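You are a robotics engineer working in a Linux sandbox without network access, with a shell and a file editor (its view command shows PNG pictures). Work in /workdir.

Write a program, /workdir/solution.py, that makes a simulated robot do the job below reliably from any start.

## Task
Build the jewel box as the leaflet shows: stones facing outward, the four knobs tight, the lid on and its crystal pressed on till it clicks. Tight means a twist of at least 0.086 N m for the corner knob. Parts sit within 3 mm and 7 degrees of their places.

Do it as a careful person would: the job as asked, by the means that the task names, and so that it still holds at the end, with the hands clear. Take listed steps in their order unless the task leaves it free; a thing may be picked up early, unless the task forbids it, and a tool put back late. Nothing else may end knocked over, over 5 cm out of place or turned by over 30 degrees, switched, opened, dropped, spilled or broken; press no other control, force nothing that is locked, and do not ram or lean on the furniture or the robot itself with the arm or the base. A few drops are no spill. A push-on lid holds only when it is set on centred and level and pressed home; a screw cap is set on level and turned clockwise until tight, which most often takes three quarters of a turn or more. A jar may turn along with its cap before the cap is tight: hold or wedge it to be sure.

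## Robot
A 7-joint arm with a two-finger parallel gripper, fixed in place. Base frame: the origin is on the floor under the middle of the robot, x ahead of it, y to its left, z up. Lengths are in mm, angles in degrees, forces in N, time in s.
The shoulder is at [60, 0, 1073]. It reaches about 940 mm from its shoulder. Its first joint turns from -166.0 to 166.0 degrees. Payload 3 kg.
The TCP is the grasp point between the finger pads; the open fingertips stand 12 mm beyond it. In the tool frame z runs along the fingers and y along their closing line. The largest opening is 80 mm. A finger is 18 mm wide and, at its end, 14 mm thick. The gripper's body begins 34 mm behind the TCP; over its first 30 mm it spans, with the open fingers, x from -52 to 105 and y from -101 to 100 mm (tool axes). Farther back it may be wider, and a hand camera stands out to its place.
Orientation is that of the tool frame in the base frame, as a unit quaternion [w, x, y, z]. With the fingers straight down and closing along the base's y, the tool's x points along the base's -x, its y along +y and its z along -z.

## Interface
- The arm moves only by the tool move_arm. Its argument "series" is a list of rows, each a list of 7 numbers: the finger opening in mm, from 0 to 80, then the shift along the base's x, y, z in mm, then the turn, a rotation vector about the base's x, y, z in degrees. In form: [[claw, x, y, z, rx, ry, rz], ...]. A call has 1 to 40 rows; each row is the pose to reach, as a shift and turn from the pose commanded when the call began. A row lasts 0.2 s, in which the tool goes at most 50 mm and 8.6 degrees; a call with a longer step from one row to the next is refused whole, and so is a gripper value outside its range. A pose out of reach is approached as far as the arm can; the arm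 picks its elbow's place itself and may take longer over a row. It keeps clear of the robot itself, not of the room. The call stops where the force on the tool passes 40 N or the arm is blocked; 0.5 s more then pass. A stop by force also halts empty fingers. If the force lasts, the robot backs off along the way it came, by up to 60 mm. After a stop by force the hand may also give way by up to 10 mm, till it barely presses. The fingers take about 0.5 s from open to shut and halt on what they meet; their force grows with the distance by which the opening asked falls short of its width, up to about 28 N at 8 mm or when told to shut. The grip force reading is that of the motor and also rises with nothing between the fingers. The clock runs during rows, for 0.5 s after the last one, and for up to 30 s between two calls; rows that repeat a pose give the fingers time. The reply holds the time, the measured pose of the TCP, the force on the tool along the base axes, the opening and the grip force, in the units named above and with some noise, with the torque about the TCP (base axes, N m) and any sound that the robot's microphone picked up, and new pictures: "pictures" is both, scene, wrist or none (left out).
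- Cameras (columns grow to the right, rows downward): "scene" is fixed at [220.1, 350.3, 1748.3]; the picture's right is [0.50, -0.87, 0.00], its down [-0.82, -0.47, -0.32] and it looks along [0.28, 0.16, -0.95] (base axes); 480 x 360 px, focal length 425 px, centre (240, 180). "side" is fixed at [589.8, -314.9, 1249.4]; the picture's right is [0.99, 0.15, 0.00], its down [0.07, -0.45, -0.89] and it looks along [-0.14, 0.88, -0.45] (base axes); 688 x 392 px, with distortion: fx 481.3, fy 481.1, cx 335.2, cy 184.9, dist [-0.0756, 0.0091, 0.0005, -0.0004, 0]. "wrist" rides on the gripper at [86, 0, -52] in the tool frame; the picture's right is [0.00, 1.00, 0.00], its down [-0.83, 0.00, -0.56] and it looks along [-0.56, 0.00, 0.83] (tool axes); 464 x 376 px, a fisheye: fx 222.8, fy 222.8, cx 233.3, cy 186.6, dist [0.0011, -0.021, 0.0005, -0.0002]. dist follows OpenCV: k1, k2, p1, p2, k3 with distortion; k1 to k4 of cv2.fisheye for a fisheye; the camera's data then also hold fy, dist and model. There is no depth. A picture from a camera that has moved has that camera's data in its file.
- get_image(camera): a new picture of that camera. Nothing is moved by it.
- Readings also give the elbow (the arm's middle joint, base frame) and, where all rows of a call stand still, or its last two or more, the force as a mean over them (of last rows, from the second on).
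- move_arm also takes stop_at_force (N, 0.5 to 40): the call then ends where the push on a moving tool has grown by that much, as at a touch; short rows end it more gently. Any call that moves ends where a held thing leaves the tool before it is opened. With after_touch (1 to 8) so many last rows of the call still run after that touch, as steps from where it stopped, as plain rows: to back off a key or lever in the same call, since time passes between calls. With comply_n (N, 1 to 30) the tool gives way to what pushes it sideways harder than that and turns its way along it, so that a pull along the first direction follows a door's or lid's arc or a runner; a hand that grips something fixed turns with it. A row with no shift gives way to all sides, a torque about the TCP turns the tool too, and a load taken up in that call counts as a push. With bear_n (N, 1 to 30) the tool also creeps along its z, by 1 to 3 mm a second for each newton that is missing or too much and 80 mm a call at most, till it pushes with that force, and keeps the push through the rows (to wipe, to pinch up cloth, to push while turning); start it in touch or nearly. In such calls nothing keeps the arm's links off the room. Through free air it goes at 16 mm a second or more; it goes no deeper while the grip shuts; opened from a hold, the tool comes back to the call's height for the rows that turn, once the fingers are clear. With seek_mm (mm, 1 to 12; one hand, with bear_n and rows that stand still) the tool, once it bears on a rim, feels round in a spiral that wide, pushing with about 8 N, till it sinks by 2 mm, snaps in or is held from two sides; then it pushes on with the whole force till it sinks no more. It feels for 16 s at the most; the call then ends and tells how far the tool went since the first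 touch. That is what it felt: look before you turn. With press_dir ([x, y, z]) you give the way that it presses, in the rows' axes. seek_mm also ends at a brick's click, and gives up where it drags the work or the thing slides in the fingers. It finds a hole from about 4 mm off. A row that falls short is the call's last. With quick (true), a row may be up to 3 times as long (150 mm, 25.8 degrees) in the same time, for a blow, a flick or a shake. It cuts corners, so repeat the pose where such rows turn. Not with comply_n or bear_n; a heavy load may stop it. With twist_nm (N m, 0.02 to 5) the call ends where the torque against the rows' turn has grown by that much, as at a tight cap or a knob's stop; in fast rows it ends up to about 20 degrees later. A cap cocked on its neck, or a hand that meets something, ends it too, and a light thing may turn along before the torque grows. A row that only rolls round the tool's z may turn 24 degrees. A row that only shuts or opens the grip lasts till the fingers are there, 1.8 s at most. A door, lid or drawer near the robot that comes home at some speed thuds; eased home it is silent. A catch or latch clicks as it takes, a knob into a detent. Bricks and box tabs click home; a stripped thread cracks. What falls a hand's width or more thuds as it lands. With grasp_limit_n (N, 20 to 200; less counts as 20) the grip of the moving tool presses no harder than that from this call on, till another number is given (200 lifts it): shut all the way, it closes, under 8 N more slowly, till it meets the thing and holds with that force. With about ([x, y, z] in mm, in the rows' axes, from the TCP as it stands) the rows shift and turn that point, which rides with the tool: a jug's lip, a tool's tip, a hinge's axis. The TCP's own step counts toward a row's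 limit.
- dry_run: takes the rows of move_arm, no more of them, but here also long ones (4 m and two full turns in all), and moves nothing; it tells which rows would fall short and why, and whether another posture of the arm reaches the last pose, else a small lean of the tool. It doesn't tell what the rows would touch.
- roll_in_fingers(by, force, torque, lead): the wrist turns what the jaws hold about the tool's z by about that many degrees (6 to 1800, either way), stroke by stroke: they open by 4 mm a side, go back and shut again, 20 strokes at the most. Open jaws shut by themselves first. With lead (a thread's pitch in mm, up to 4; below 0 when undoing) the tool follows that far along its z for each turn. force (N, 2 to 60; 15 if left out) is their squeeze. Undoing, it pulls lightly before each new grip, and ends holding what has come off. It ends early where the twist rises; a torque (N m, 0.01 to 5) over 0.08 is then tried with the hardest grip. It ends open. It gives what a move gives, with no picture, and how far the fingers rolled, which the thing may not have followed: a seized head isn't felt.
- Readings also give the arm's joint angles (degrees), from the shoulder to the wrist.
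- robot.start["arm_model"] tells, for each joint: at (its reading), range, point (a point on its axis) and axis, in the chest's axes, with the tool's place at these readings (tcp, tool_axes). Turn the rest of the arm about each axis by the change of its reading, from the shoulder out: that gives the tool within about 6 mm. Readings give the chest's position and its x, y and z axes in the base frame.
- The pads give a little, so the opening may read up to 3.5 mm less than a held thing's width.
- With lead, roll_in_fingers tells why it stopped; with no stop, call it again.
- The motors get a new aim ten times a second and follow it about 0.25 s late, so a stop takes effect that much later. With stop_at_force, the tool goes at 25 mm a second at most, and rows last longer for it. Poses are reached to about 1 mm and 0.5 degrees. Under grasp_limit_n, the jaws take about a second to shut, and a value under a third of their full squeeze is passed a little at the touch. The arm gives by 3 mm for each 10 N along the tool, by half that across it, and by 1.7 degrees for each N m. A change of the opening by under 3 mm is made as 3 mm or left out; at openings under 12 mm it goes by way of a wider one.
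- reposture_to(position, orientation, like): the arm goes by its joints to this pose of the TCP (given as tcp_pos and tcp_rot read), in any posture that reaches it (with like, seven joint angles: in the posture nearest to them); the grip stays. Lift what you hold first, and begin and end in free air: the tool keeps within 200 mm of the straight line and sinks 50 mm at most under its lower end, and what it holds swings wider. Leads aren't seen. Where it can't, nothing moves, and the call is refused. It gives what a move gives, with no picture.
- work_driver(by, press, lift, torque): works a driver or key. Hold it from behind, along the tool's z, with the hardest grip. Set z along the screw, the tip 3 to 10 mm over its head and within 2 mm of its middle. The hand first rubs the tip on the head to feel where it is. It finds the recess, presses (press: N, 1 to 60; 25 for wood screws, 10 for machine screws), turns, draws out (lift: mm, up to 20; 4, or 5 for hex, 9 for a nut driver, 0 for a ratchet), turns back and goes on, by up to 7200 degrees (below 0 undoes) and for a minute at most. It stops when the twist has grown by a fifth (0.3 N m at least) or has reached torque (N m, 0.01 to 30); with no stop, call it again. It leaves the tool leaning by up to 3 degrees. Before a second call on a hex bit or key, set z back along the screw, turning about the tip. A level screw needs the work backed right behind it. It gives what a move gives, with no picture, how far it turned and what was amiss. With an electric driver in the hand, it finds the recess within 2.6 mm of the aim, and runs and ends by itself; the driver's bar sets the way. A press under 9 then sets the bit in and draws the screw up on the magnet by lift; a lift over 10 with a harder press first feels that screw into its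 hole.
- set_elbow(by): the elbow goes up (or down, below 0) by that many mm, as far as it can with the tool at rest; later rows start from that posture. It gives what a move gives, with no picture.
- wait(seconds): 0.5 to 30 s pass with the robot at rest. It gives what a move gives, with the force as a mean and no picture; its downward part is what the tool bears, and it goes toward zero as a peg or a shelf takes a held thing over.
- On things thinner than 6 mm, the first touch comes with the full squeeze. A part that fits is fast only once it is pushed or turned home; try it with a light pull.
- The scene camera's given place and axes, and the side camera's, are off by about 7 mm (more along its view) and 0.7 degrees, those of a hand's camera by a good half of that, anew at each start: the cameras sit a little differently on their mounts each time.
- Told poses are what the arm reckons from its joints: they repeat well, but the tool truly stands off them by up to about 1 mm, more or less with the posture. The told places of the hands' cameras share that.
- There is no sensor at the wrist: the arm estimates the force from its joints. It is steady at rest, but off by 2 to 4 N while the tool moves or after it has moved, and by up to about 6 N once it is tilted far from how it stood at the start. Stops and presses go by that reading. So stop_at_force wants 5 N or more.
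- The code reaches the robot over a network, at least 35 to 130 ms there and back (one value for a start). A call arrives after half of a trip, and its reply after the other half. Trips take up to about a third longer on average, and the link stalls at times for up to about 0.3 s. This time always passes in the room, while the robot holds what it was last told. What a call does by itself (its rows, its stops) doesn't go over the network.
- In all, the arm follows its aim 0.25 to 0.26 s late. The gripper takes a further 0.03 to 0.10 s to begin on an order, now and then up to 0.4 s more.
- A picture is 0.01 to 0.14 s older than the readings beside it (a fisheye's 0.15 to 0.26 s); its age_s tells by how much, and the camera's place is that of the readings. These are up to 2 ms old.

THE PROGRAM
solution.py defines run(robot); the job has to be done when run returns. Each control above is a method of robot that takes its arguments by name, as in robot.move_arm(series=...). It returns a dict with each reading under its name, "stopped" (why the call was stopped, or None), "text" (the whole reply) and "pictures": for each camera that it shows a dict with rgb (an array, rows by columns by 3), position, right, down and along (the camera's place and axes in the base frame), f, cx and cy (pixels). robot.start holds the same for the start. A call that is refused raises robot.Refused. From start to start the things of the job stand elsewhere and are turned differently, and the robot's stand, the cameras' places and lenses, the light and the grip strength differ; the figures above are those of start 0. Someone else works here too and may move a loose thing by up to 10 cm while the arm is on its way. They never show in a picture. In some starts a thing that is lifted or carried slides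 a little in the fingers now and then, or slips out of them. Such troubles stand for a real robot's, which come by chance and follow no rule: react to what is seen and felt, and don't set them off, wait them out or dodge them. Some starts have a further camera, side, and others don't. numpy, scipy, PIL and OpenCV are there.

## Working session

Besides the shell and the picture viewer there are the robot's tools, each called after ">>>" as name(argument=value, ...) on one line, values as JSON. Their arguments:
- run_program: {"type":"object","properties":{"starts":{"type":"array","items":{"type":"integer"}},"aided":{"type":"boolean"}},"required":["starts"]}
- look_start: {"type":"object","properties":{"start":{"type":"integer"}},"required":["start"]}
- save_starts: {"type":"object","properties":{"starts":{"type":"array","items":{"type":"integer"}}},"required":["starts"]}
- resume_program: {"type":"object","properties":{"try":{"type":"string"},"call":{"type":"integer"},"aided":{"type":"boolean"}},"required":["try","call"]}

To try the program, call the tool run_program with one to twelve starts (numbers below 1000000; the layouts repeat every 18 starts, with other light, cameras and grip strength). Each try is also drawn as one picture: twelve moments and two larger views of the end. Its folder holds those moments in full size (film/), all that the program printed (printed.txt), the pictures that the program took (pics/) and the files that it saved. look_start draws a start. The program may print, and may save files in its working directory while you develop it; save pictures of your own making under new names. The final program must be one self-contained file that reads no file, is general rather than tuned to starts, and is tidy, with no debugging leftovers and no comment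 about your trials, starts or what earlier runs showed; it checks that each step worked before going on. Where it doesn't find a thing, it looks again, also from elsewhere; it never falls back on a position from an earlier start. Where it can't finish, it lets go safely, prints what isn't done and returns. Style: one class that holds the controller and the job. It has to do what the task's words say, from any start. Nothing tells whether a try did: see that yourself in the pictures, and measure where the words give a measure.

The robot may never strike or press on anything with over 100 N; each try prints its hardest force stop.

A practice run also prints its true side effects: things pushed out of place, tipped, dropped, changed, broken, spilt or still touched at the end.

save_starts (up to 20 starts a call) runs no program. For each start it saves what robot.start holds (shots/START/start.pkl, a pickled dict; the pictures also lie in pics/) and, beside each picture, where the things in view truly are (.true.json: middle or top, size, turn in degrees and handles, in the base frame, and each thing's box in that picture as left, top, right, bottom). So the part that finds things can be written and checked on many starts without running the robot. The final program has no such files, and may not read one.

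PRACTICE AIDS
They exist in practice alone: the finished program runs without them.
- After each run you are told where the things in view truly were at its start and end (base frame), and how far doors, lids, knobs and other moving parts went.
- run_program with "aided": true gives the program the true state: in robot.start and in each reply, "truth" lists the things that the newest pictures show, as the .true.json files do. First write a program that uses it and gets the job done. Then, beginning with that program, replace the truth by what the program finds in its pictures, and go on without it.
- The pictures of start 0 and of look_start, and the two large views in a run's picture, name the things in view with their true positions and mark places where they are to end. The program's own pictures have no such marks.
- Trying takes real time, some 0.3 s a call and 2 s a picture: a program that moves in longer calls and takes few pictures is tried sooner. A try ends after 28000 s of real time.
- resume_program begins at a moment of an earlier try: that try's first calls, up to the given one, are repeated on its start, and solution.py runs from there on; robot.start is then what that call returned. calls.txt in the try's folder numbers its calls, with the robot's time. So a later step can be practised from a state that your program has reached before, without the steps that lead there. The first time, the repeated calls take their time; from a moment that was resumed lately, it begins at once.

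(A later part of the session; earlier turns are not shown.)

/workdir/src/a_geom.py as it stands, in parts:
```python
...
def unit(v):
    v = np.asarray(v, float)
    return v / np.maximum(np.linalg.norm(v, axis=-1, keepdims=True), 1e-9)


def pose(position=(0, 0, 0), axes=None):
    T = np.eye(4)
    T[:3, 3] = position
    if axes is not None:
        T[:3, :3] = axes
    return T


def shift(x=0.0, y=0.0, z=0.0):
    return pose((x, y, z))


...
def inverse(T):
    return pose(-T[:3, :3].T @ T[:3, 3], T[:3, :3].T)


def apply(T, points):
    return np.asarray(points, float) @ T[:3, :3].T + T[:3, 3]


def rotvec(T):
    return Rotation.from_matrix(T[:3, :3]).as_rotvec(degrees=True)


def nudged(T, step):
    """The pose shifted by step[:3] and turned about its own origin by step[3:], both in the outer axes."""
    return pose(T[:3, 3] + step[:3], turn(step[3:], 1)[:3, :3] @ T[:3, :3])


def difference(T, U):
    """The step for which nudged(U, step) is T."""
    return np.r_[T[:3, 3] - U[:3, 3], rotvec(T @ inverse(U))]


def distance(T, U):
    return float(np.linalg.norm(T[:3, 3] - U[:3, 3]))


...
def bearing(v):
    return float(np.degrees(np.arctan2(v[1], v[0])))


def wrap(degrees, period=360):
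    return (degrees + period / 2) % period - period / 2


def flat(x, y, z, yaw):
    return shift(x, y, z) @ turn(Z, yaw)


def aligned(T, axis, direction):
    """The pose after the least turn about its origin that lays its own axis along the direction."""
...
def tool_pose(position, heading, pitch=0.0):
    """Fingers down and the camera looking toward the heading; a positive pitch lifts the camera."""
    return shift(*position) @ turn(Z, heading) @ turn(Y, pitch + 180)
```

View /workdir/v/a.png

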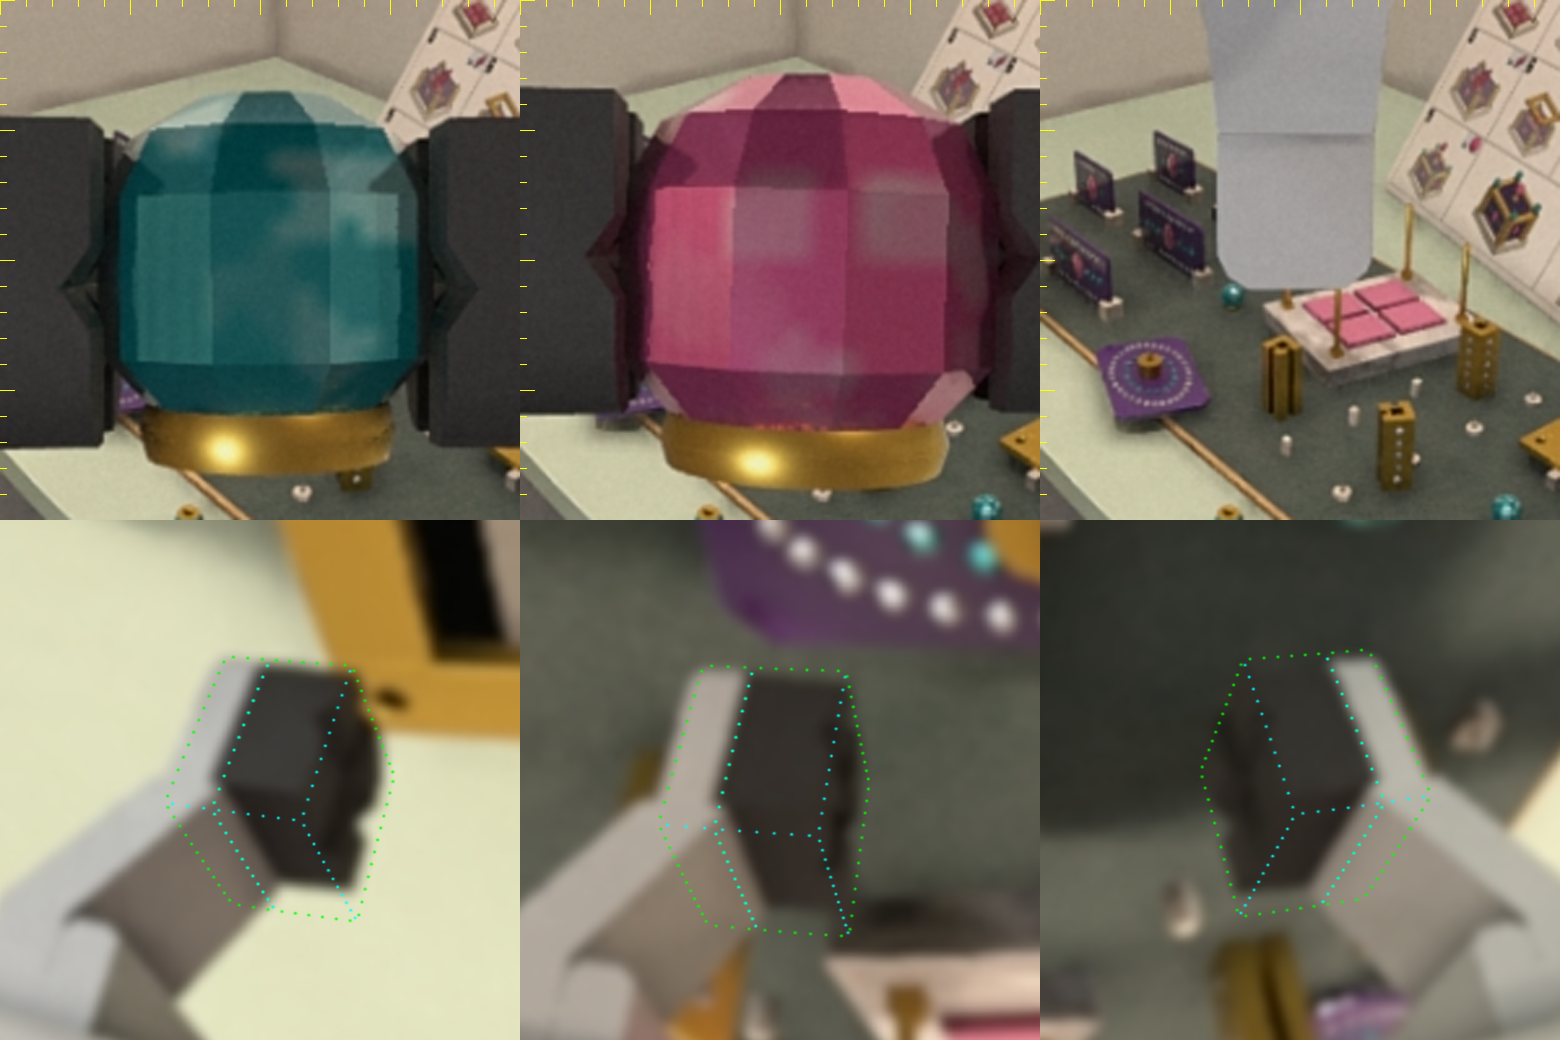

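```bash
cd /workdir; cat > src/d_arm.py <<'E'


# ---------------------------------------------------------------- kinematics

def reported_pose(reply):
    return pose(reply["tcp_pos"], Rotation.from_quat(np.roll(reply["tcp_rot"], -1)).as_matrix())


def make_arm(start):
    model = start["arm_model"]
    chest = pose(start["chest position"], np.array(start["chest axes"]).T)
    axes = unit(np.array(model["axis"]) @ chest[:3, :3].T)
    cross = np.array([np.cross(np.eye(3), a) for a in axes])
    return Record(at=np.array(model["at"]), limits=np.array(model["range"]), axes=axes, cross=cross,
                  points=apply(chest, model["point"]), tool=reported_pose(start))


def forward(arm, joints):
    """The tool's pose, and each joint's point and axis."""
    angles = np.radians(joints - arm.at)[:, None, None]
    turns = np.eye(3) + np.sin(angles) * arm.cross + (1 - np.cos(angles)) * (arm.cross @ arm.cross)
    R, t, points, axes = np.eye(3), np.zeros(3), [], []
    for spin, point, axis in zip(turns, arm.points, arm.axes):
        points.append(R @ point + t)
        axes.append(R @ axis)
        R = R @ spin
        t = points[-1] - R @ point
    return pose(t, R) @ arm.tool, np.array(points), np.array(axes)


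def heading_of(T):
    return bearing(-aligned(T, Z, -Z)[:3, 0])


def joints_for(arm, T):
    """Joint angles that reach the pose with the elbow up and some room to every limit, or None."""
    azimuth = bearing(T[:3, 3] - 150 * T[:3, 2] - arm.points[0])
    joints = np.array([azimuth, 10, 0, 115, 0, 55, wrap(azimuth - heading_of(T))])
    moving = [0, 1, 3, 4, 5, 6]
    for _ in range(25):
        now, points, axes = forward(arm, joints)
        error = difference(T, now) * [1, 1, 1, 4, 4, 4]
        if np.linalg.norm(error) < 0.5:
            break
        slopes = np.hstack([np.radians(np.cross(axes, now[:3, 3] - points)), 4 * axes])[moving]
        step = np.linalg.solve(slopes @ slopes.T + 0.02 * np.eye(6), slopes @ error)
        joints[moving] += step * min(1, 25 / np.abs(step).max())
    else:
        return None
    joints[6] = arm.limits[6].mean() + wrap(joints[6] - arm.limits[6].mean())
    room = np.minimum(joints - arm.limits[:, 0], arm.limits[:, 1] - joints)
    return joints if (room > [8, 8, 8, 32, 8, 8, 12]).all() and room[3] < 999 else None


def glide(start, end, roll=None, step=45.0):
    """Poses from start to end, each at most a row apart; roll picks the way round about the fingers' axis."""
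    leans = [rotvec(T @ inverse(aligned(T, Z, -Z))) for T in (start, end)]
    first = heading_of(start)
    swing = wrap(heading_of(end) - first)
    if roll is not None:
        swing += 360 * round((roll - swing) / 360)
    angle = abs(swing) + np.linalg.norm(leans[1] - leans[0])
    count = int(max(1, np.ceil(distance(start, end) / step), np.ceil(angle / 8.3)))
    return [nudged(tool_pose((1 - t) * start[:3, 3] + t * end[:3, 3], first + t * swing),
                   np.r_[0, 0, 0, (1 - t) * leans[0] + t * leans[1]]) for t in np.arange(1, count + 1) / count]
E
sed -i 's/ and room\[3\] < 999//' src/d_arm.py
cat > x2.py <<'E'

import pickle
class Rig:
    def __init__(self, robot):
        self.robot=robot; self.reply=robot.start; self.arm=make_arm(robot.start); self.aim=reported_pose(robot.start); self.opening=80; self.log=[]
    def follow(self, poses, opening=None, **options):
        self.opening=self.opening if opening is None else opening
        for i in range(0,len(poses),20):
            part=poses[i:i+20]
            o=self.reply=self.robot.move_arm(series=[[self.opening,*map(float,difference(T,self.aim))] for T in part],**(options if i+20>=len(poses) else {}))
            if o['stopped'] or 'out of reach' in o['text']:
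                print('STOP',o['text']); self.aim=reported_pose(o); return False
            self.aim=part[-1]
        return True
    def go(self,T,name=None):
        q=joints_for(self.arm,T)
        if q is None: print('no ik',name); return
        now=np.array(self.reply['joint angles']); here=reported_pose(self.reply)
        q0=joints_for(self.arm,here)
        roll=(q[0]-q[6])-(now[0]+now[2]*0.9-now[6])
        self.follow(glide(self.aim,T,roll)+[T,T],**({'pictures':'wrist'} if name else {}))
        print(name,q.round(),np.round(self.reply['joint angles']),difference(reported_pose(self.reply),T).round(1))
        if name:
            l=self.reply; self.log.append(dict(name=name,cam='wrist',pic=l['pictures']['wrist'],p=l['tcp_pos'],q=l['tcp_rot'],j=l['joint angles'],opening=l['opening'],aim=T,truth=l.get('truth')))
def run(robot):
    r=Rig(robot); T=robot.start['truth']
    f=[t for t in T if t['name']=='top frame'][0]; b=[t for t in T if t['name']=='marble base'][0]
    M=flat(*f['centre'][:2],748,f['yaw'])@shift(-293.5,-70,0)
    for i,(x,y,z,h,p) in enumerate([(-240,-70,250,90,10),(0,-70,250,90,10),(240,-70,250,90,10),(200,20,230,170,10),(-200,20,230,10,10)]):
        r.go(M@tool_pose((x,y,z),h,p),'sv%d'%i)
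    c=np.array(b['centre'][:2]); az=bearing(c-[60,0])
    for i,h in enumerate([-75,15,105,190]):
        r.go(tool_pose((*c,748+125),az+h),'cal%d'%i)
    pickle.dump(r.log,open('log.pkl','wb'))
E
cat src/*.py x2.py > solution.py
```

```text
(no output)
```

>>> run_program(starts=[0,1,2,3,4,5,6,7,8], aided=true)

```text
start 0: the program ran to its end; ended at 28 s after 10 calls; force stops 0; side effects: none; picture: runs/007_start0/film.png
truly, at the start (base frame, mm): marble base middle [531.0, 544.0, 791.0], turned -145.0 degrees; corner post middle [613.0, 471.0, 776.0], turned 47.0 degrees; corner post middle [562.0, 353.0, 776.0], turned 106.0 degrees; corner post middle [476.0, 423.0, 776.0], turned -133.0 degrees; corner post middle [742.0, 240.0, 750.0], turned 171.0 degrees; long panel middle [282.0, 572.0, 776.0], turned -44.0 degrees; short panel middle [248.0, 731.0, 776.0], turned -44.0 degrees; long panel middle [345.0, 637.0, 776.0], turned -44.0 degrees; short panel middle [311.0, 796.0, 776.0], turned -44.0 degrees; long divider middle [408.0, 701.0, 770.0], turned -44.0 degrees; short divider middle [186.0, 667.0, 770.0], turned -44.0 degrees; jewel box lid middle [373.0, 446.0, 762.0], turned -64.0 degrees; top frame middle [726.0, 378.0, 763.0], turned -44.0 degrees; corner knob middle [634.0, 318.0, 758.0], turned 12.0 degrees; corner knob middle [677.0, 291.0, 758.0], turned -36.0 degrees; corner knob middle [462.0, 290.0, 750.0], turned 106.0 degrees
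truly, at the end (base frame, mm): marble base middle [531.0, 544.0, 791.0], turned -145.0 degrees; corner post middle [613.0, 471.0, 776.0], turned 47.0 degrees; corner post middle [562.0, 353.0, 776.0], turned 106.0 degrees; corner post middle [476.0, 423.0, 776.0], turned -133.0 degrees; corner post middle [742.0, 240.0, 750.0], turned 171.0 degrees; long panel middle [282.0, 572.0, 776.0], turned -44.0 degrees; short panel middle [248.0, 731.0, 776.0], turned -44.0 degrees; long panel middle [345.0, 637.0, 776.0], turned -44.0 degrees; short panel middle [311.0, 796.0, 776.0], turned -44.0 degrees; long divider middle [408.0, 701.0, 770.0], turned -44.0 degrees; short divider middle [186.0, 667.0, 770.0], turned -44.0 degrees; jewel box lid middle [373.0, 446.0, 762.0], turned -64.0 degrees; top frame middle [726.0, 378.0, 763.0], turned -44.0 degrees; corner knob middle [634.0, 318.0, 758.0], turned 12.0 degrees; corner knob middle [677.0, 291.0, 758.0], turned -36.0 degrees; corner knob middle [462.0, 290.0, 750.0], turned 106.0 degrees
sv0 [73. 31.  0. 83.  5. 75. 25.] [70. 31.  4. 83.  3. 74. 26.] [-0.4 -0.6 -0.5  0.1  0.1  0.2]
sv1 [ 53.  18.   0. 103.   1.  69.   6.] [ 54.  18.  -2. 103.   2.  68.   6.] [-0.1 -0.2  0.1  0.1  0.   0.1]
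sv2 [ 31.  21.   0.  99.  -3.  70. -13.] [ 39.  21.  -8.  99.   0.  69. -16.] [-0.1 -0.3 -0.2  0.1  0.   0.1]
sv3 [ 38.  31.   0.  88. -11.  61. -82.] [ 37.  31.   1.  88. -12.  61. -82.] [-0.  -0.5 -0.1 -0.1 -0.   0. ]
sv4 [66. 39.  0. 77. 11. 64. 95.] [72. 39. -9. 76. 17. 64. 92.] [-0.7  0.1  0.1  0.1  0.2  0. ]
cal0 [49. 43.  0. 84.  0. 53. 75.] [ 61.  44. -15.  84.  13.  53.  68.] [-0.2 -0.4  0.4  0.2 -0.1  0.2]
cal1 [ 49.  43.   0.  84.   0.  53. -15.] [ 49.  43.   1.  84.  -1.  52. -14.] [-0.1 -0.1  0.   0.1 -0.1 -0.1]
cal2 [  49.   43.    0.   84.   -0.   53. -105.] [ 35.  44.  18.  84. -16.  53. -97.] [-0.2 -0.3  0.4  0.3 -0.1  0.1]
cal3 [  49.   43.    0.   84.   -0.   53. -190.] [  25.   48.   32.   83.  -28.   56. -175.] [-0.3 -0.4 -0.1 -0.1 -0.1  0.1]

start 1: the program ran to its end; ended at 28 s after 9 calls; force stops 0; side effects: none; picture: runs/007_start1/film.png
truly, at the start (base frame, mm): marble base middle [429.0, 350.0, 791.0], turned -42.0 degrees; corner post middle [555.0, 250.0, 776.0], turned 107.0 degrees; corner post middle [600.0, 29.0, 776.0], turned 48.0 degrees; corner post middle [404.0, 95.0, 776.0], turned -161.0 degrees; corner post middle [497.0, 89.0, 776.0], turned 95.0 degrees; long panel middle [193.0, 335.0, 776.0], turned -42.0 degrees; short panel middle [153.0, 493.0, 776.0], turned -42.0 degrees; long panel middle [253.0, 402.0, 776.0], turned -42.0 degrees; short panel middle [214.0, 559.0, 776.0], turned -42.0 degrees; long divider middle [314.0, 468.0, 770.0], turned -42.0 degrees; short divider middle [93.0, 426.0, 770.0], turned -42.0 degrees; jewel box lid middle [307.0, 264.0, 762.0], turned -57.0 degrees; top frame middle [642.0, 157.0, 763.0], turned -42.0 degrees; corner knob middle [383.0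, 215.0, 758.0], turned -130.0 degrees; corner knob middle [566.0, 326.0, 758.0], turned -104.0 degrees; corner knob middle [561.0, -9.0, 758.0], turned 170.0 degrees
truly, at the end (base frame, mm): marble base middle [429.0, 350.0, 791.0], turned -42.0 degrees; corner post middle [555.0, 250.0, 776.0], turned 107.0 degrees; corner post middle [600.0, 29.0, 776.0], turned 48.0 degrees; corner post middle [404.0, 95.0, 776.0], turned -161.0 degrees; corner post middle [497.0, 89.0, 776.0], turned 95.0 degrees; long panel middle [193.0, 335.0, 776.0], turned -42.0 degrees; short panel middle [153.0, 493.0, 776.0], turned -42.0 degrees; long panel middle [253.0, 402.0, 776.0], turned -42.0 degrees; short panel middle [214.0, 559.0, 776.0], turned -42.0 degrees; long divider middle [314.0, 468.0, 770.0], turned -42.0 degrees; short divider middle [93.0, 426.0, 770.0], turned -42.0 degrees; jewel box lid middle [307.0, 264.0, 762.0], turned -57.0 degrees; top frame middle [642.0, 157.0, 763.0], turned -42.0 degrees; corner knob middle [383.0, 215.0, 758.0], turned -130.0 degrees; corner knob middle [566.0, 326.0, 758.0], turned -104.0 degrees; corner knob middle [561.0, -9.0, 758.0], turned 170.0 degrees
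sv0 [ 76. -12.   0. 142.   5.  59.  25.] [ 34. -15.  41. 141.  16.  61.  16.] [-0.2 -0.   0.2  0.   0.  -0.2]
no ik sv1
sv2 [ 13.  -6.   0. 135.  -7.  59. -31.] [  7.  -6.   6. 135.  -6.  59. -31.] [-0.3 -0.6  0.   0.   0.  -0.2]
sv3 [ 23.   0.   0. 134. -14.  44. -95.] [ 14.   0.   9. 134. -14.  44. -95.] [ 0.1 -0.4 -0.2  0.   0.3 -0.2]
sv4 [ 66.  -4.   0. 138.  14.  45.  88.] [ 27.  -5.  38. 138.  18.  46.  85.] [-0.4 -0.5  0.2 -0.  -0.1  0.1]
cal0 [ 44.  12.   0. 136.  -0.  32.  75.] [ 19.  14.  24. 136. -11.  32.  82.] [ 0.1 -0.9 -0.3 -0.  -0.1  0.2]
cal1 [ 43.  12.   0. 136.   0.  32. -15.] [  4.  16.  39. 135. -19.  33.  -2.] [-0.5  0.  -0.3 -0.1 -0.2  0.1]
cal2 [  43.   13.    0.  136.    0.   32. -105.] [-13.  22.  54. 134. -31.  36. -83.] [-0.5 -0.1  0.4 -0.1  0.  -0.2]
cal3 [  44.   13.    0.  136.   -0.   32. -190.] [ -25.   33.   67.  133.  -47.   44. -158.] [-0.1 -0.1  0.1 -0.2 -0.1 -0.2]

start 2: the program ran to its end; ended at 23 s after 8 calls; force stops 0; side effects: none; picture: runs/007_start2/film.png
truly, at the start (base frame, mm): marble base middle [321.0, 473.0, 791.0], turned -44.0 degrees; corner post middle [468.0, 114.0, 776.0], turned -144.0 degrees; corner post middle [440.0, 316.0, 776.0], turned -111.0 degrees; corner post middle [473.0, 405.0, 776.0], turned -141.0 degrees; corner post middle [460.0, 165.0, 776.0], turned 49.0 degrees; long panel middle [84.0, 465.0, 776.0], turned -44.0 degrees; short panel middle [50.0, 624.0, 776.0], turned -44.0 degrees; long panel middle [147.0, 530.0, 776.0], turned -44.0 degrees; short panel middle [112.0, 688.0, 776.0], turned -44.0 degrees; long divider middle [209.0, 595.0, 770.0], turned -44.0 degrees; short divider middle [-13.0, 559.0, 770.0], turned -44.0 degrees; jewel box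 lid middle [212.0, 324.0, 762.0], turned 46.0 degrees; top frame middle [528.0, 272.0, 763.0], turned -44.0 degrees; corner knob middle [255.0, 208.0, 749.0], turned -42.0 degrees; corner knob middle [472.0, 462.0, 749.0], turned 150.0 degrees; corner knob middle [319.0, 151.0, 749.0], turned -40.0 degrees
truly, at the end (base frame, mm): marble base middle [321.0, 473.0, 791.0], turned -44.0 degrees; corner post middle [468.0, 114.0, 776.0], turned -144.0 degrees; corner post middle [440.0, 316.0, 776.0], turned -111.0 degrees; corner post middle [473.0, 405.0, 776.0], turned -141.0 degrees; corner post middle [460.0, 165.0, 776.0], turned 49.0 degrees; long panel middle [84.0, 465.0, 776.0], turned -44.0 degrees; short panel middle [50.0, 624.0, 776.0], turned -44.0 degrees; long panel middle [147.0, 530.0, 776.0], turned -44.0 degrees; short panel middle [112.0, 688.0, 776.0], turned -44.0 degrees; long divider middle [209.0, 595.0, 770.0], turned -44.0 degrees; short divider middle [-13.0, 559.0, 770.0], turned -44.0 degrees; jewel box lid middle [212.0, 324.0, 762.0], turned 46.0 degrees; top frame middle [528.0, 272.0, 763.0], turned -44.0 degrees; corner knob middle [255.0, 208.0, 749.0], turned -42.0 degrees; corner knob middle [472.0, 462.0, 749.0], turned 150.0 degrees; corner knob middle [319.0, 151.0, 749.0], turned -40.0 degrees
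sv0 [ 89.   8.   0. 119.   8.  61.  39.] [ 84.   8.   6. 119.   7.  61.  40.] [ 0.2  0.7 -0.2 -0.2 -0.2 -0. ]
no ik sv1
no ik sv2
sv3 [ 42.  -5.   0. 139. -14.  48. -75.] [ 58.  -5. -16. 139. -16.  48. -73.] [-0.  -0.5  0.3 -0.2 -0.2  0.1]
sv4 [ 80.  11.   0. 121.  13.  45. 106.] [ 82.  11.  -1. 121.  13.  46. 105.] [-0.2  0.2 -0.2 -0.   0.1  0.2]
cal0 [ 61.  17.   0. 129.   0.  34.  75.] [ 68.  17.  -7. 129.   4.  34.  72.] [ 0.3  0.2 -0.1  0.1  0.1 -0.1]
cal1 [ 61.  17.   0. 129.  -0.  34. -15.] [ 56.  17.   5. 129.  -3.  34. -13.] [ 0.1  0.1  0.2 -0.3 -0.1  0.2]
cal2 [  61.   17.    0.  130.   -0.   34. -105.] [ 43.  17.  18. 129.  -9.  34. -99.] [-0.1  0.3  0.2  0.1 -0.   0.1]
cal3 [  61.   17.    0.  130.    0.   34. -190.] [  28.   20.   33.  129.  -18.   35. -177.] [ 0.2  0.3  0.1  0.1 -0.1 -0.1]

start 3: the program ran to its end; ended at 28 s after 10 calls; force stops 0; side effects: none; picture: runs/007_start3/film.png
truly, at the start (base frame, mm): marble base middle [496.0, 458.0, 791.0], turned -44.0 degrees; corner post middle [656.0, 170.0, 776.0], turned 41.0 degrees; corner post middle [618.0, 501.0, 768.0], turned 18.0 degrees; corner post middle [598.0, 252.0, 776.0], turned 53.0 degrees; corner post middle [326.0, 399.0, 776.0], turned 37.0 degrees; long panel middle [259.0, 450.0, 776.0], turned -44.0 degrees; short panel middle [224.0, 608.0, 776.0], turned -44.0 degrees; long panel middle [321.0, 515.0, 776.0], turned -44.0 degrees; short panel middle [286.0, 673.0, 776.0], turned -44.0 degrees; long divider middle [384.0, 580.0, 770.0], turned -44.0 degrees; short divider middle [161.0, 543.0, 770.0], turned -44.0 degrees; jewel box lid middle [388.0, 293.0, 762.0], turned 96.0 degrees; top frame middle [703.0, 259.0, 763.0], turned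 -44.0 degrees; corner knob middle [565.0, 511.0, 750.0], turned 135.0 degrees; corner knob middle [646.0, 131.0, 758.0], turned -38.0 degrees; corner knob middle [535.0, 245.0, 758.0], turned 151.0 degrees
truly, at the end (base frame, mm): marble base middle [496.0, 458.0, 791.0], turned -44.0 degrees; corner post middle [656.0, 170.0, 776.0], turned 41.0 degrees; corner post middle [618.0, 501.0, 768.0], turned 18.0 degrees; corner post middle [598.0, 252.0, 776.0], turned 53.0 degrees; corner post middle [326.0, 399.0, 776.0], turned 37.0 degrees; long panel middle [259.0, 450.0, 776.0], turned -44.0 degrees; short panel middle [224.0, 608.0, 776.0], turned -44.0 degrees; long panel middle [321.0, 515.0, 776.0], turned -44.0 degrees; short panel middle [286.0, 673.0, 776.0], turned -44.0 degrees; long divider middle [384.0, 580.0, 770.0], turned -44.0 degrees; short divider middle [161.0, 543.0, 770.0], turned -44.0 degrees; jewel box lid middle [388.0, 293.0, 762.0], turned 96.0 degrees; top frame middle [703.0, 259.0, 763.0], turned -44.0 degrees; corner knob middle [565.0, 511.0, 750.0], turned 135.0 degrees; corner knob middle [646.0, 131.0, 758.0], turned -38.0 degrees; corner knob middle [535.0, 245.0, 758.0], turned 151.0 degrees
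sv0 [ 72.  10.   0. 115.   5.  64.  23.] [ 76.  10.  -4. 115.   6.  64.  23.] [-0.2  0.3  0.2 -0.2 -0.1 -0. ]
sv1 [ 47.   1.   0. 127.   0.  62.   1.] [ 61.   1. -14. 127.   0.  62.   1.] [ 0.2 -0.3  0.  -0.2 -0.1 -0.1]
sv2 [ 22.   9.   0. 117.  -4.  64. -21.] [ 51.  10. -30. 117.   1.  63. -25.] [ 0.2 -0.1  0.  -0.2 -0.1 -0.1]
sv3 [ 30.  16.   0. 112. -13.  52. -88.] [ 46.  17. -17. 112.  -6.  51. -92.] [-0.  -0.6  0.3  0.1  0.2 -0.2]
sv4 [ 64.  17.   0. 110.  13.  52.  90.] [ 81.  18. -19. 110.  20.  53.  85.] [-0.7 -0.1  0.1  0.   0.2  0. ]
cal0 [ 46.  29.   0. 109.  -0.  42.  75.] [ 69.  31. -24. 108.  18.  44.  64.] [-0.2  0.1  0.2  0.1 -0.  -0.2]
cal1 [ 46.  29.   0. 109.  -0.  42. -15.] [ 52.  29.  -6. 109.   4.  42. -18.] [-0.6  0.1 -0.2 -0.2 -0.1 -0.1]
cal2 [  46.   29.    0.  109.    0.   42. -105.] [  38.   29.    9.  109.   -6.   42. -101.] [ 0.1  0.3  0.4  0.1 -0.1 -0. ]
cal3 [  46.   29.    0.  109.    0.   42. -190.] [  24.   32.   24.  108.  -18.   44. -178.] [-0.2  0.3 -0.2  0.1 -0.1  0.1]

start 4: the program ran to its end; ended at 22 s after 7 calls; force stops 0; side effects: none; picture: runs/007_start4/film.png
truly, at the start (base frame, mm): marble base middle [289.0, 462.0, 791.0], turned 43.0 degrees; corner post middle [387.0, 131.0, 776.0], turned -71.0 degrees; corner post middle [224.0, 324.0, 776.0], turned 74.0 degrees; corner post middle [98.0, 525.0, 776.0], turned -171.0 degrees; corner post middle [436.0, 423.0, 776.0], turned -9.0 degrees; long panel middle [48.0, 515.0, 776.0], turned -48.0 degrees; short panel middle [25.0, 675.0, 776.0], turned -48.0 degrees; long panel middle [115.0, 575.0, 776.0], turned -48.0 degrees; short panel middle [92.0, 735.0, 776.0], turned -48.0 degrees; long divider middle [182.0, 635.0, 770.0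], turned -48.0 degrees; short divider middle [-42.0, 615.0, 770.0], turned -48.0 degrees; jewel box lid middle [173.0, 405.0, 762.0], turned -48.0 degrees; top frame middle [477.0, 291.0, 763.0], turned -48.0 degrees; corner knob middle [316.0, 575.0, 758.0], turned 147.0 degrees; corner knob middle [300.0, 200.0, 758.0], turned 82.0 degrees; corner knob middle [508.0, 389.0, 750.0], turned 101.0 degrees
truly, at the end (base frame, mm): marble base middle [289.0, 462.0, 791.0], turned 43.0 degrees; corner post middle [387.0, 131.0, 776.0], turned -71.0 degrees; corner post middle [224.0, 324.0, 776.0], turned 74.0 degrees; corner post middle [98.0, 525.0, 776.0], turned -171.0 degrees; corner post middle [436.0, 423.0, 776.0], turned -9.0 degrees; long panel middle [48.0, 515.0, 776.0], turned -48.0 degrees; short panel middle [25.0, 675.0, 776.0], turned -48.0 degrees; long panel middle [115.0, 575.0, 776.0], turned -48.0 degrees; short panel middle [92.0, 735.0, 776.0], turned -48.0 degrees; long divider middle [182.0, 635.0, 770.0], turned -48.0 degrees; short divider middle [-42.0, 615.0, 770.0], turned -48.0 degrees; jewel box lid middle [173.0, 405.0, 762.0], turned -48.0 degrees; top frame middle [477.0, 291.0, 763.0], turned -48.0 degrees; corner knob middle [316.0, 575.0, 758.0], turned 147.0 degrees; corner knob middle [300.0, 200.0, 758.0], turned 82.0 degrees; corner knob middle [508.0, 389.0, 750.0], turned 101.0 degrees
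sv0 [ 92.  16.   0. 108.   9.  63.  46.] [ 76.  16.  18. 108.   3.  63.  50.] [-0.4 -0.4 -0.4  0.  -0.  -0. ]
sv1 [ 73. -10.   0. 140.   6.  59.  27.] [ 63. -10.  10. 140.   8.  59.  26.] [ 0.   0.2 -0.3 -0.   0.1 -0.1]
no ik sv2
sv3 [ 49.  -7.   0. 141. -13.  49. -65.] [ 58.  -7.  -9. 141. -14.  50. -64.] [ 0.4 -0.3 -0.6 -0.1 -0.  -0.1]
no ik sv4
cal0 [ 64.  13.   0. 134.   0.  32.  75.] [ 69.  14.  -5. 134.   3.  32.  73.] [ 0.3  0.4 -0.5 -0.1  0.2  0. ]
cal1 [ 64.  13.   0. 135.  -0.  32. -15.] [ 55.  14.   8. 134.  -4.  32. -13.] [ 0.6  0.3 -0.2 -0.2  0.   0.2]
cal2 [  64.   13.    0.  135.   -0.   32. -105.] [ 44.  14.  19. 134.  -8.  32. -99.] [ 0.  -0.7  0.   0.2  0.1  0. ]
cal3 [  64.   13.    0.  134.    0.   32. -190.] [  32.   16.   31.  134.  -15.   33. -180.] [0.4 0.4 0.2 0.3 0.  0.1]

start 5: the program ran to its end; ended at 20 s after 6 calls; force stops 0; side effects: none; picture: runs/007_start5/film.png
truly, at the start (base frame, mm): marble base middle [335.0, 464.0, 791.0], turned -48.0 degrees; corner post middle [340.0, 91.0, 750.0], turned -61.0 degrees; corner post middle [284.0, 279.0, 776.0], turned 28.0 degrees; corner post middle [180.0, 321.0, 776.0], turned -15.0 degrees; corner post middle [358.0, 198.0, 776.0], turned -85.0 degrees; long panel middle [99.0, 472.0, 776.0], turned -48.0 degrees; short panel middle [74.0, 632.0, 776.0], turned -48.0 degrees; long panel middle [165.0, 532.0, 776.0], turned -48.0 degrees; short panel middle [141.0, 693.0, 776.0], turned -48.0 degrees; long divider middle [232.0, 593.0, 770.0], turned -48.0 degrees; short divider middle [8.0, 571.0, 770.0], turned -48.0 degrees; jewel box lid middle [224.0, 363.0, 762.0], turned -48.0 degrees; top frame middle [529.0, 251.0, 763.0], turned -48.0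 degrees; corner knob middle [479.0, 179.0, 758.0], turned -89.0 degrees; corner knob middle [432.0, 484.0, 750.0], turned 115.0 degrees; corner knob middle [366.0, 128.0, 758.0], turned -132.0 degrees
truly, at the end (base frame, mm): marble base middle [335.0, 464.0, 791.0], turned -48.0 degrees; corner post middle [340.0, 91.0, 750.0], turned -61.0 degrees; corner post middle [284.0, 279.0, 776.0], turned 28.0 degrees; corner post middle [180.0, 321.0, 776.0], turned -15.0 degrees; corner post middle [358.0, 198.0, 776.0], turned -85.0 degrees; long panel middle [99.0, 472.0, 776.0], turned -48.0 degrees; short panel middle [74.0, 632.0, 776.0], turned -48.0 degrees; long panel middle [165.0, 532.0, 776.0], turned -48.0 degrees; short panel middle [141.0, 693.0, 776.0], turned -48.0 degrees; long divider middle [232.0, 593.0, 770.0], turned -48.0 degrees; short divider middle [8.0, 571.0, 770.0], turned -48.0 degrees; jewel box lid middle [224.0, 363.0, 762.0], turned -48.0 degrees; top frame middle [529.0, 251.0, 763.0], turned -48.0 degrees; corner knob middle [479.0, 179.0, 758.0], turned -89.0 degrees; corner knob middle [432.0, 484.0, 750.0], turned 115.0 degrees; corner knob middle [366.0, 128.0, 758.0], turned -132.0 degrees
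sv0 [ 87.   9.   0. 117.   8.  61.  41.] [ 82.   9.   5. 116.   7.  62.  42.] [-0.3  0.2  0.1 -0.1  0.2 -0.1]
no ik sv1
no ik sv2
sv3 [ 41.  -5.   0. 140. -13.  48. -72.] [ 56.  -6. -16. 139. -15.  49. -71.] [-0.1 -0.9 -0.1 -0.1  0.2  0.1]
no ik sv4
cal0 [ 59.  16.   0. 130.   0.  34.  75.] [ 75.  17. -16. 130.   8.  34.  69.] [0.6 0.  0.2 0.4 0.1 0. ]
cal1 [ 59.  16.   0. 130.   0.  34. -15.] [ 60.  16.  -0. 130.   0.  34. -15.] [ 0.2  0.1 -0.1 -0.1  0.1  0.1]
cal2 [  59.   16.    0.  130.   -0.   34. -105.] [  47.   17.   12.  129.   -6.   34. -101.] [-0.1  0.5  0.2 -0.1  0.1  0. ]
cal3 [  59.   16.    0.  130.   -0.   34. -190.] [  34.   18.   25.  129.  -13.   35. -181.] [-0.2  0.1 -0.3  0.1 -0.1  0. ]

start 6: the program ran to its end; ended at 28 s after 10 calls; force stops 0; side effects: none; picture: runs/007_start6/film.png
truly, at the start (base frame, mm): marble base middle [394.0, 573.0, 791.0], turned -51.0 degrees; corner post middle [230.0, 550.0, 776.0], turned -173.0 degrees; corner post middle [516.0, 484.0, 776.0], turned -171.0 degrees; corner post middle [413.0, 260.0, 776.0], turned -80.0 degrees; corner post middle [300.0, 523.0, 776.0], turned 7.0 degrees; long panel middle [158.0, 553.0, 776.0], turned -46.0 degrees; short panel middle [129.0, 712.0, 776.0], turned -46.0 degrees; long panel middle [223.0, 615.0, 776.0], turned -46.0 degrees; short panel middle [194.0, 775.0, 776.0], turned -46.0 degrees; long divider middle [288.0, 677.0, 770.0], turned -46.0 degrees; short divider middle [64.0, 650.0, 770.0], turned -46.0 degrees; jewel box lid middle [297.0, 354.0, 762.0], turned -106.0 degrees; top frame middle [594.0, 343.0, 763.0], turned -46.0 degrees; corner knob middle [177.0, 452.0, 750.0], turned 29.0 degrees; corner knob middle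 [508.0, 304.0, 758.0], turned -10.0 degrees; corner knob middle [333.0, 671.0, 758.0], turned -102.0 degrees
truly, at the end (base frame, mm): marble base middle [394.0, 573.0, 791.0], turned -51.0 degrees; corner post middle [230.0, 550.0, 776.0], turned -173.0 degrees; corner post middle [516.0, 484.0, 776.0], turned -171.0 degrees; corner post middle [413.0, 260.0, 776.0], turned -80.0 degrees; corner post middle [300.0, 523.0, 776.0], turned 7.0 degrees; long panel middle [158.0, 553.0, 776.0], turned -46.0 degrees; short panel middle [129.0, 712.0, 776.0], turned -46.0 degrees; long panel middle [223.0, 615.0, 776.0], turned -46.0 degrees; short panel middle [194.0, 775.0, 776.0], turned -46.0 degrees; long divider middle [288.0, 677.0, 770.0], turned -46.0 degrees; short divider middle [64.0, 650.0, 770.0], turned -46.0 degrees; jewel box lid middle [297.0, 354.0, 762.0], turned -106.0 degrees; top frame middle [594.0, 343.0, 763.0], turned -46.0 degrees; corner knob middle [177.0, 452.0, 750.0], turned 29.0 degrees; corner knob middle [508.0, 304.0, 758.0], turned -10.0 degrees; corner knob middle [333.0, 671.0, 758.0], turned -102.0 degrees
sv0 [83. 23.  0. 97.  7. 68. 36.] [68. 24. 16. 97. -0. 68. 40.] [ 0.4 -0.5  0.3 -0.1  0.1 -0.1]
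sv1 [ 62.   4.   0. 123.   4.  62.  16.] [ 53.   4.  10. 124.   3.  62.  17.] [ 0.2 -0.2 -0.4 -0.1  0.1 -0.1]
sv2 [ 36.   0.   0. 128.  -2.  62.  -7.] [ 38.   0.  -2. 128.  -2.  62.  -7.] [ 0.4 -0.5 -0.3 -0.1  0.1 -0.1]
sv3 [ 43.  11.   0. 118. -12.  53. -73.] [ 43.  11.   0. 118. -12.  53. -73.] [ 0.2  0.2  0.   0.1  0.  -0. ]
sv4 [ 75.  26.   0.  97.  12.  54. 104.] [ 75.  26.  -0.  97.  12.  54. 104.] [ 0.1  0.3 -0.2 -0.   0.1  0.2]
cal0 [ 60.  34.   0. 101.   0.  45.  75.] [ 63.  34.  -4. 101.   3.  45.  73.] [ 0.2 -0.1 -0.2  0.1 -0.1  0.2]
cal1 [ 60.  34.   0. 101.  -0.  45. -15.] [ 48.  34.  13. 101. -11.  46.  -8.] [ 0.1  0.3  0.3  0.  -0.3  0. ]
cal2 [  60.   34.    0.  101.   -0.   45. -105.] [ 35.  38.  28. 100. -23.  49. -91.] [-0.3  0.   0.  -0.2  0.1  0.2]
cal3 [  60.   34.    0.  101.    0.   45. -190.] [  23.   43.   43.   99.  -37.   52. -168.] [ 0.3 -0.2 -0.2  0.1 -0.1  0. ]

start 7: the program ran to its end; ended at 25 s after 8 calls; force stops 0; side effects: none; picture: runs/007_start7/film.png
truly, at the start (base frame, mm): marble base middle [378.0, 626.0, 791.0], turned -45.0 degrees; corner post middle [516.0, 560.0, 776.0], turned -153.0 degrees; corner post middle [603.0, 261.0, 768.0], turned -87.0 degrees; corner post middle [191.0, 644.0, 776.0], turned 125.0 degrees; corner post middle [667.0, 505.0, 750.0], turned 85.0 degrees; long panel middle [141.0, 622.0, 776.0], turned -45.0 degrees; short panel middle [109.0, 781.0, 776.0], turned -45.0 degrees; long panel middle [205.0, 686.0, 776.0], turned -45.0 degrees; short panel middle [173.0, 845.0, 776.0], turned -45.0 degrees; long divider middle [269.0, 750.0, 770.0], turned -45.0 degrees; short divider middle [46.0, 718.0, 770.0], turned -45.0 degrees; jewel box lid middle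 [99.0, 585.0, 760.0], turned -46.0 degrees; top frame middle [582.0, 422.0, 763.0], turned -45.0 degrees; corner knob middle [507.0, 278.0, 758.0], turned 86.0 degrees; corner knob middle [431.0, 235.0, 750.0], turned -20.0 degrees; corner knob middle [285.0, 674.0, 758.0], turned -156.0 degrees
truly, at the end (base frame, mm): marble base middle [378.0, 626.0, 791.0], turned -45.0 degrees; corner post middle [516.0, 560.0, 776.0], turned -153.0 degrees; corner post middle [603.0, 261.0, 768.0], turned -87.0 degrees; corner post middle [191.0, 644.0, 776.0], turned 125.0 degrees; corner post middle [667.0, 505.0, 750.0], turned 85.0 degrees; long panel middle [141.0, 622.0, 776.0], turned -45.0 degrees; short panel middle [109.0, 781.0, 776.0], turned -45.0 degrees; long panel middle [205.0, 686.0, 776.0], turned -45.0 degrees; short panel middle [173.0, 845.0, 776.0], turned -45.0 degrees; long divider middle [269.0, 750.0, 770.0], turned -45.0 degrees; short divider middle [46.0, 718.0, 770.0], turned -45.0 degrees; jewel box lid middle [99.0, 585.0, 760.0], turned -46.0 degrees; top frame middle [582.0, 422.0, 763.0], turned -45.0 degrees; corner knob middle [507.0, 278.0, 758.0], turned 86.0 degrees; corner knob middle [431.0, 235.0, 750.0], turned -20.0 degrees; corner knob middle [285.0, 674.0, 758.0], turned -156.0 degrees
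sv0 [85. 37.  0. 75.  7. 76. 38.] [72. 38. 18. 75. -4. 76. 43.] [ 0.  -0.4 -0.5 -0.   0.2  0.1]
sv1 [ 67.  13.   0. 110.   4.  66.  20.] [ 53.  14.  15. 110.   0.  65.  22.] [-0.4 -0.5 -0.2  0.1 -0.  -0. ]
sv2 [ 43.   7.   0. 120.  -0.  64.  -2.] [ 38.   7.   5. 120.  -1.  64.  -1.] [-0.2 -0.4 -0.2  0.1 -0.  -0. ]
sv3 [ 49.  19.   0. 107. -12.  57. -69.] [ 40.  19.  10. 107. -15.  58. -66.] [-0.1  0.1 -0.3 -0.1  0.1 -0.1]
no ik sv4
cal0 [63. 40.  0. 90. -0. 50. 75.] [67. 40. -5. 90.  4. 50. 73.] [-0.1  0.2  0.   0.   0.1 -0.1]
cal1 [ 63.  40.   0.  90.   0.  50. -15.] [ 53.  41.  12.  89. -10.  51.  -9.] [ 0.4 -0.2 -0.2 -0.1  0.2 -0.1]
cal2 [  63.   40.    0.   90.   -0.   50. -105.] [ 41.  44.  27.  89. -23.  53. -92.] [ 0.3 -0.4  0.2 -0.1 -0.2 -0. ]
cal3 [  63.   40.    0.   90.   -0.   50. -190.] [  31.   49.   41.   88.  -36.   57. -170.] [ 0.4 -0.4  0.1  0.1 -0.1  0.1]

start 8: the program ran to its end; ended at 23 s after 8 calls; force stops 0; side effects: none; picture: runs/007_start8/film.png
truly, at the start (base frame, mm): marble base middle [343.0, 449.0, 791.0], turned -45.0 degrees; corner post middle [339.0, 246.0, 776.0], turned 23.0 degrees; corner post middle [451.0, 349.0, 776.0], turned 73.0 degrees; corner post middle [404.0, 194.0, 776.0], turned 148.0 degrees; corner post middle [307.0, 365.0, 776.0], turned -14.0 degrees; long panel middle [106.0, 446.0, 776.0], turned -45.0 degrees; short panel middle [75.0, 605.0, 776.0], turned -45.0 degrees; long panel middle [170.0, 510.0, 776.0], turned -45.0 degrees; short panel middle [138.0, 669.0, 776.0], turned -45.0 degrees; long divider middle [234.0, 573.0, 770.0], turned -45.0 degrees; short divider middle [11.0, 542.0, 770.0], turned -45.0 degrees; jewel box lid middle [341.0, 125.0, 759.0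], turned 129.0 degrees; top frame middle [547.0, 246.0, 763.0], turned -45.0 degrees; corner knob middle [105.0, 368.0, 750.0], turned 93.0 degrees; corner knob middle [229.0, 231.0, 749.0], turned 157.0 degrees; corner knob middle [560.0, 73.0, 749.0], turned 56.0 degrees
truly, at the end (base frame, mm): marble base middle [343.0, 449.0, 791.0], turned -45.0 degrees; corner post middle [339.0, 246.0, 776.0], turned 23.0 degrees; corner post middle [451.0, 349.0, 776.0], turned 73.0 degrees; corner post middle [404.0, 194.0, 776.0], turned 148.0 degrees; corner post middle [307.0, 365.0, 776.0], turned -14.0 degrees; long panel middle [106.0, 446.0, 776.0], turned -45.0 degrees; short panel middle [75.0, 605.0, 776.0], turned -45.0 degrees; long panel middle [170.0, 510.0, 776.0], turned -45.0 degrees; short panel middle [138.0, 669.0, 776.0], turned -45.0 degrees; long divider middle [234.0, 573.0, 770.0], turned -45.0 degrees; short divider middle [11.0, 542.0, 770.0], turned -45.0 degrees; jewel box lid middle [341.0, 125.0, 759.0], turned 129.0 degrees; top frame middle [547.0, 246.0, 763.0], turned -45.0 degrees; corner knob middle [105.0, 368.0, 750.0], turned 93.0 degrees; corner knob middle [229.0, 231.0, 749.0], turned 157.0 degrees; corner knob middle [560.0, 73.0, 749.0], turned 56.0 degrees
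sv0 [ 87.   5.   0. 123.   8.  60.  38.] [ 39.   7.  48. 123.   2.  60.  42.] [ 0.1  0.3 -0.5  0.1  0.1 -0. ]
no ik sv1
no ik sv2
sv3 [ 38.  -5.   0. 139. -14.  47. -77.] [ 19.  -5.  19. 139. -12.  47. -79.] [ 0.3 -0.4 -0.4  0.   0.   0. ]
sv4 [ 78.   8.   0. 124.  13.  45. 104.] [ 40.  11.  39. 124.   4.  44. 110.] [ 0.2 -0.6 -0.6 -0.2  0.1  0.1]
cal0 [ 58.  15.   0. 131.  -0.  33.  75.] [ 30.  17.  27. 131. -14.  34.  85.] [ 0.1 -0.3 -0.2 -0.1 -0.1 -0. ]
cal1 [ 58.  15.   0. 131.  -0.  33. -15.] [ 14.  21.  43. 131. -25.  36.   2.] [-0.2 -0.5  0.  -0.  -0.2  0.1]
cal2 [  58.   15.    0.  131.    0.   33. -105.] [ -2.  30.  58. 129. -40.  42. -78.] [ 0.2  0.2 -0.2 -0.  -0.1 -0. ]
cal3 [  58.   15.    0.  131.    0.   33. -190.] [ -11.   42.   70.  127.  -55.   50. -154.] [ 0.  -0.2  0.1  0.2 -0.   0. ]
```

```bash
cd /workdir; ls runs; cat runs/*_start8/printed.txt | cut -c1-200
```

```text
002_start2
003_start0
004_start0
005_start0
006_start1
007_start0
007_start1
007_start2
007_start3
007_start4
007_start5
007_start6
007_start7
007_start8
sv0 [ 87.   5.   0. 123.   8.  60.  38.] [ 39.   7.  48. 123.   2.  60.  42.] [ 0.1  0.3 -0.5  0.1  0.1 -0. ]
no ik sv1
no ik sv2
sv3 [ 38.  -5.   0. 139. -14.  47. -77.] [ 19.  -5.  19. 139. -12.  47. -79.] [ 0.3 -0.4 -0.4  0.   0.   0. ]
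sv4 [ 78.   8.   0. 124.  13.  45. 104.] [ 40.  11.  39. 124.   4.  44. 110.] [ 0.2 -0.6 -0.6 -0.2  0.1  0.1]
cal0 [ 58.  15.   0. 131.  -0.  33.  75.] [ 30.  17.  27. 131. -14.  34.  85.] [ 0.1 -0.3 -0.2 -0.1 -0.1 -0. ]
cal1 [ 58.  15.   0. 131.  -0.  33. -15.] [ 14.  21.  43. 131. -25.  36.   2.] [-0.2 -0.5  0.  -0.  -0.2  0.1]
cal2 [  58.   15.    0.  131.    0.   33. -105.] [ -2.  30.  58. 129. -40.  42. -78.] [ 0.2  0.2 -0.2 -0.  -0.1 -0. ]
cal3 [  58.   15.    0.  131.    0.   33. -190.] [ -11.   42.   70.  127.  -55.   50. -154.] [ 0.  -0.2  0.1  0.2 -0.   0. ]
```

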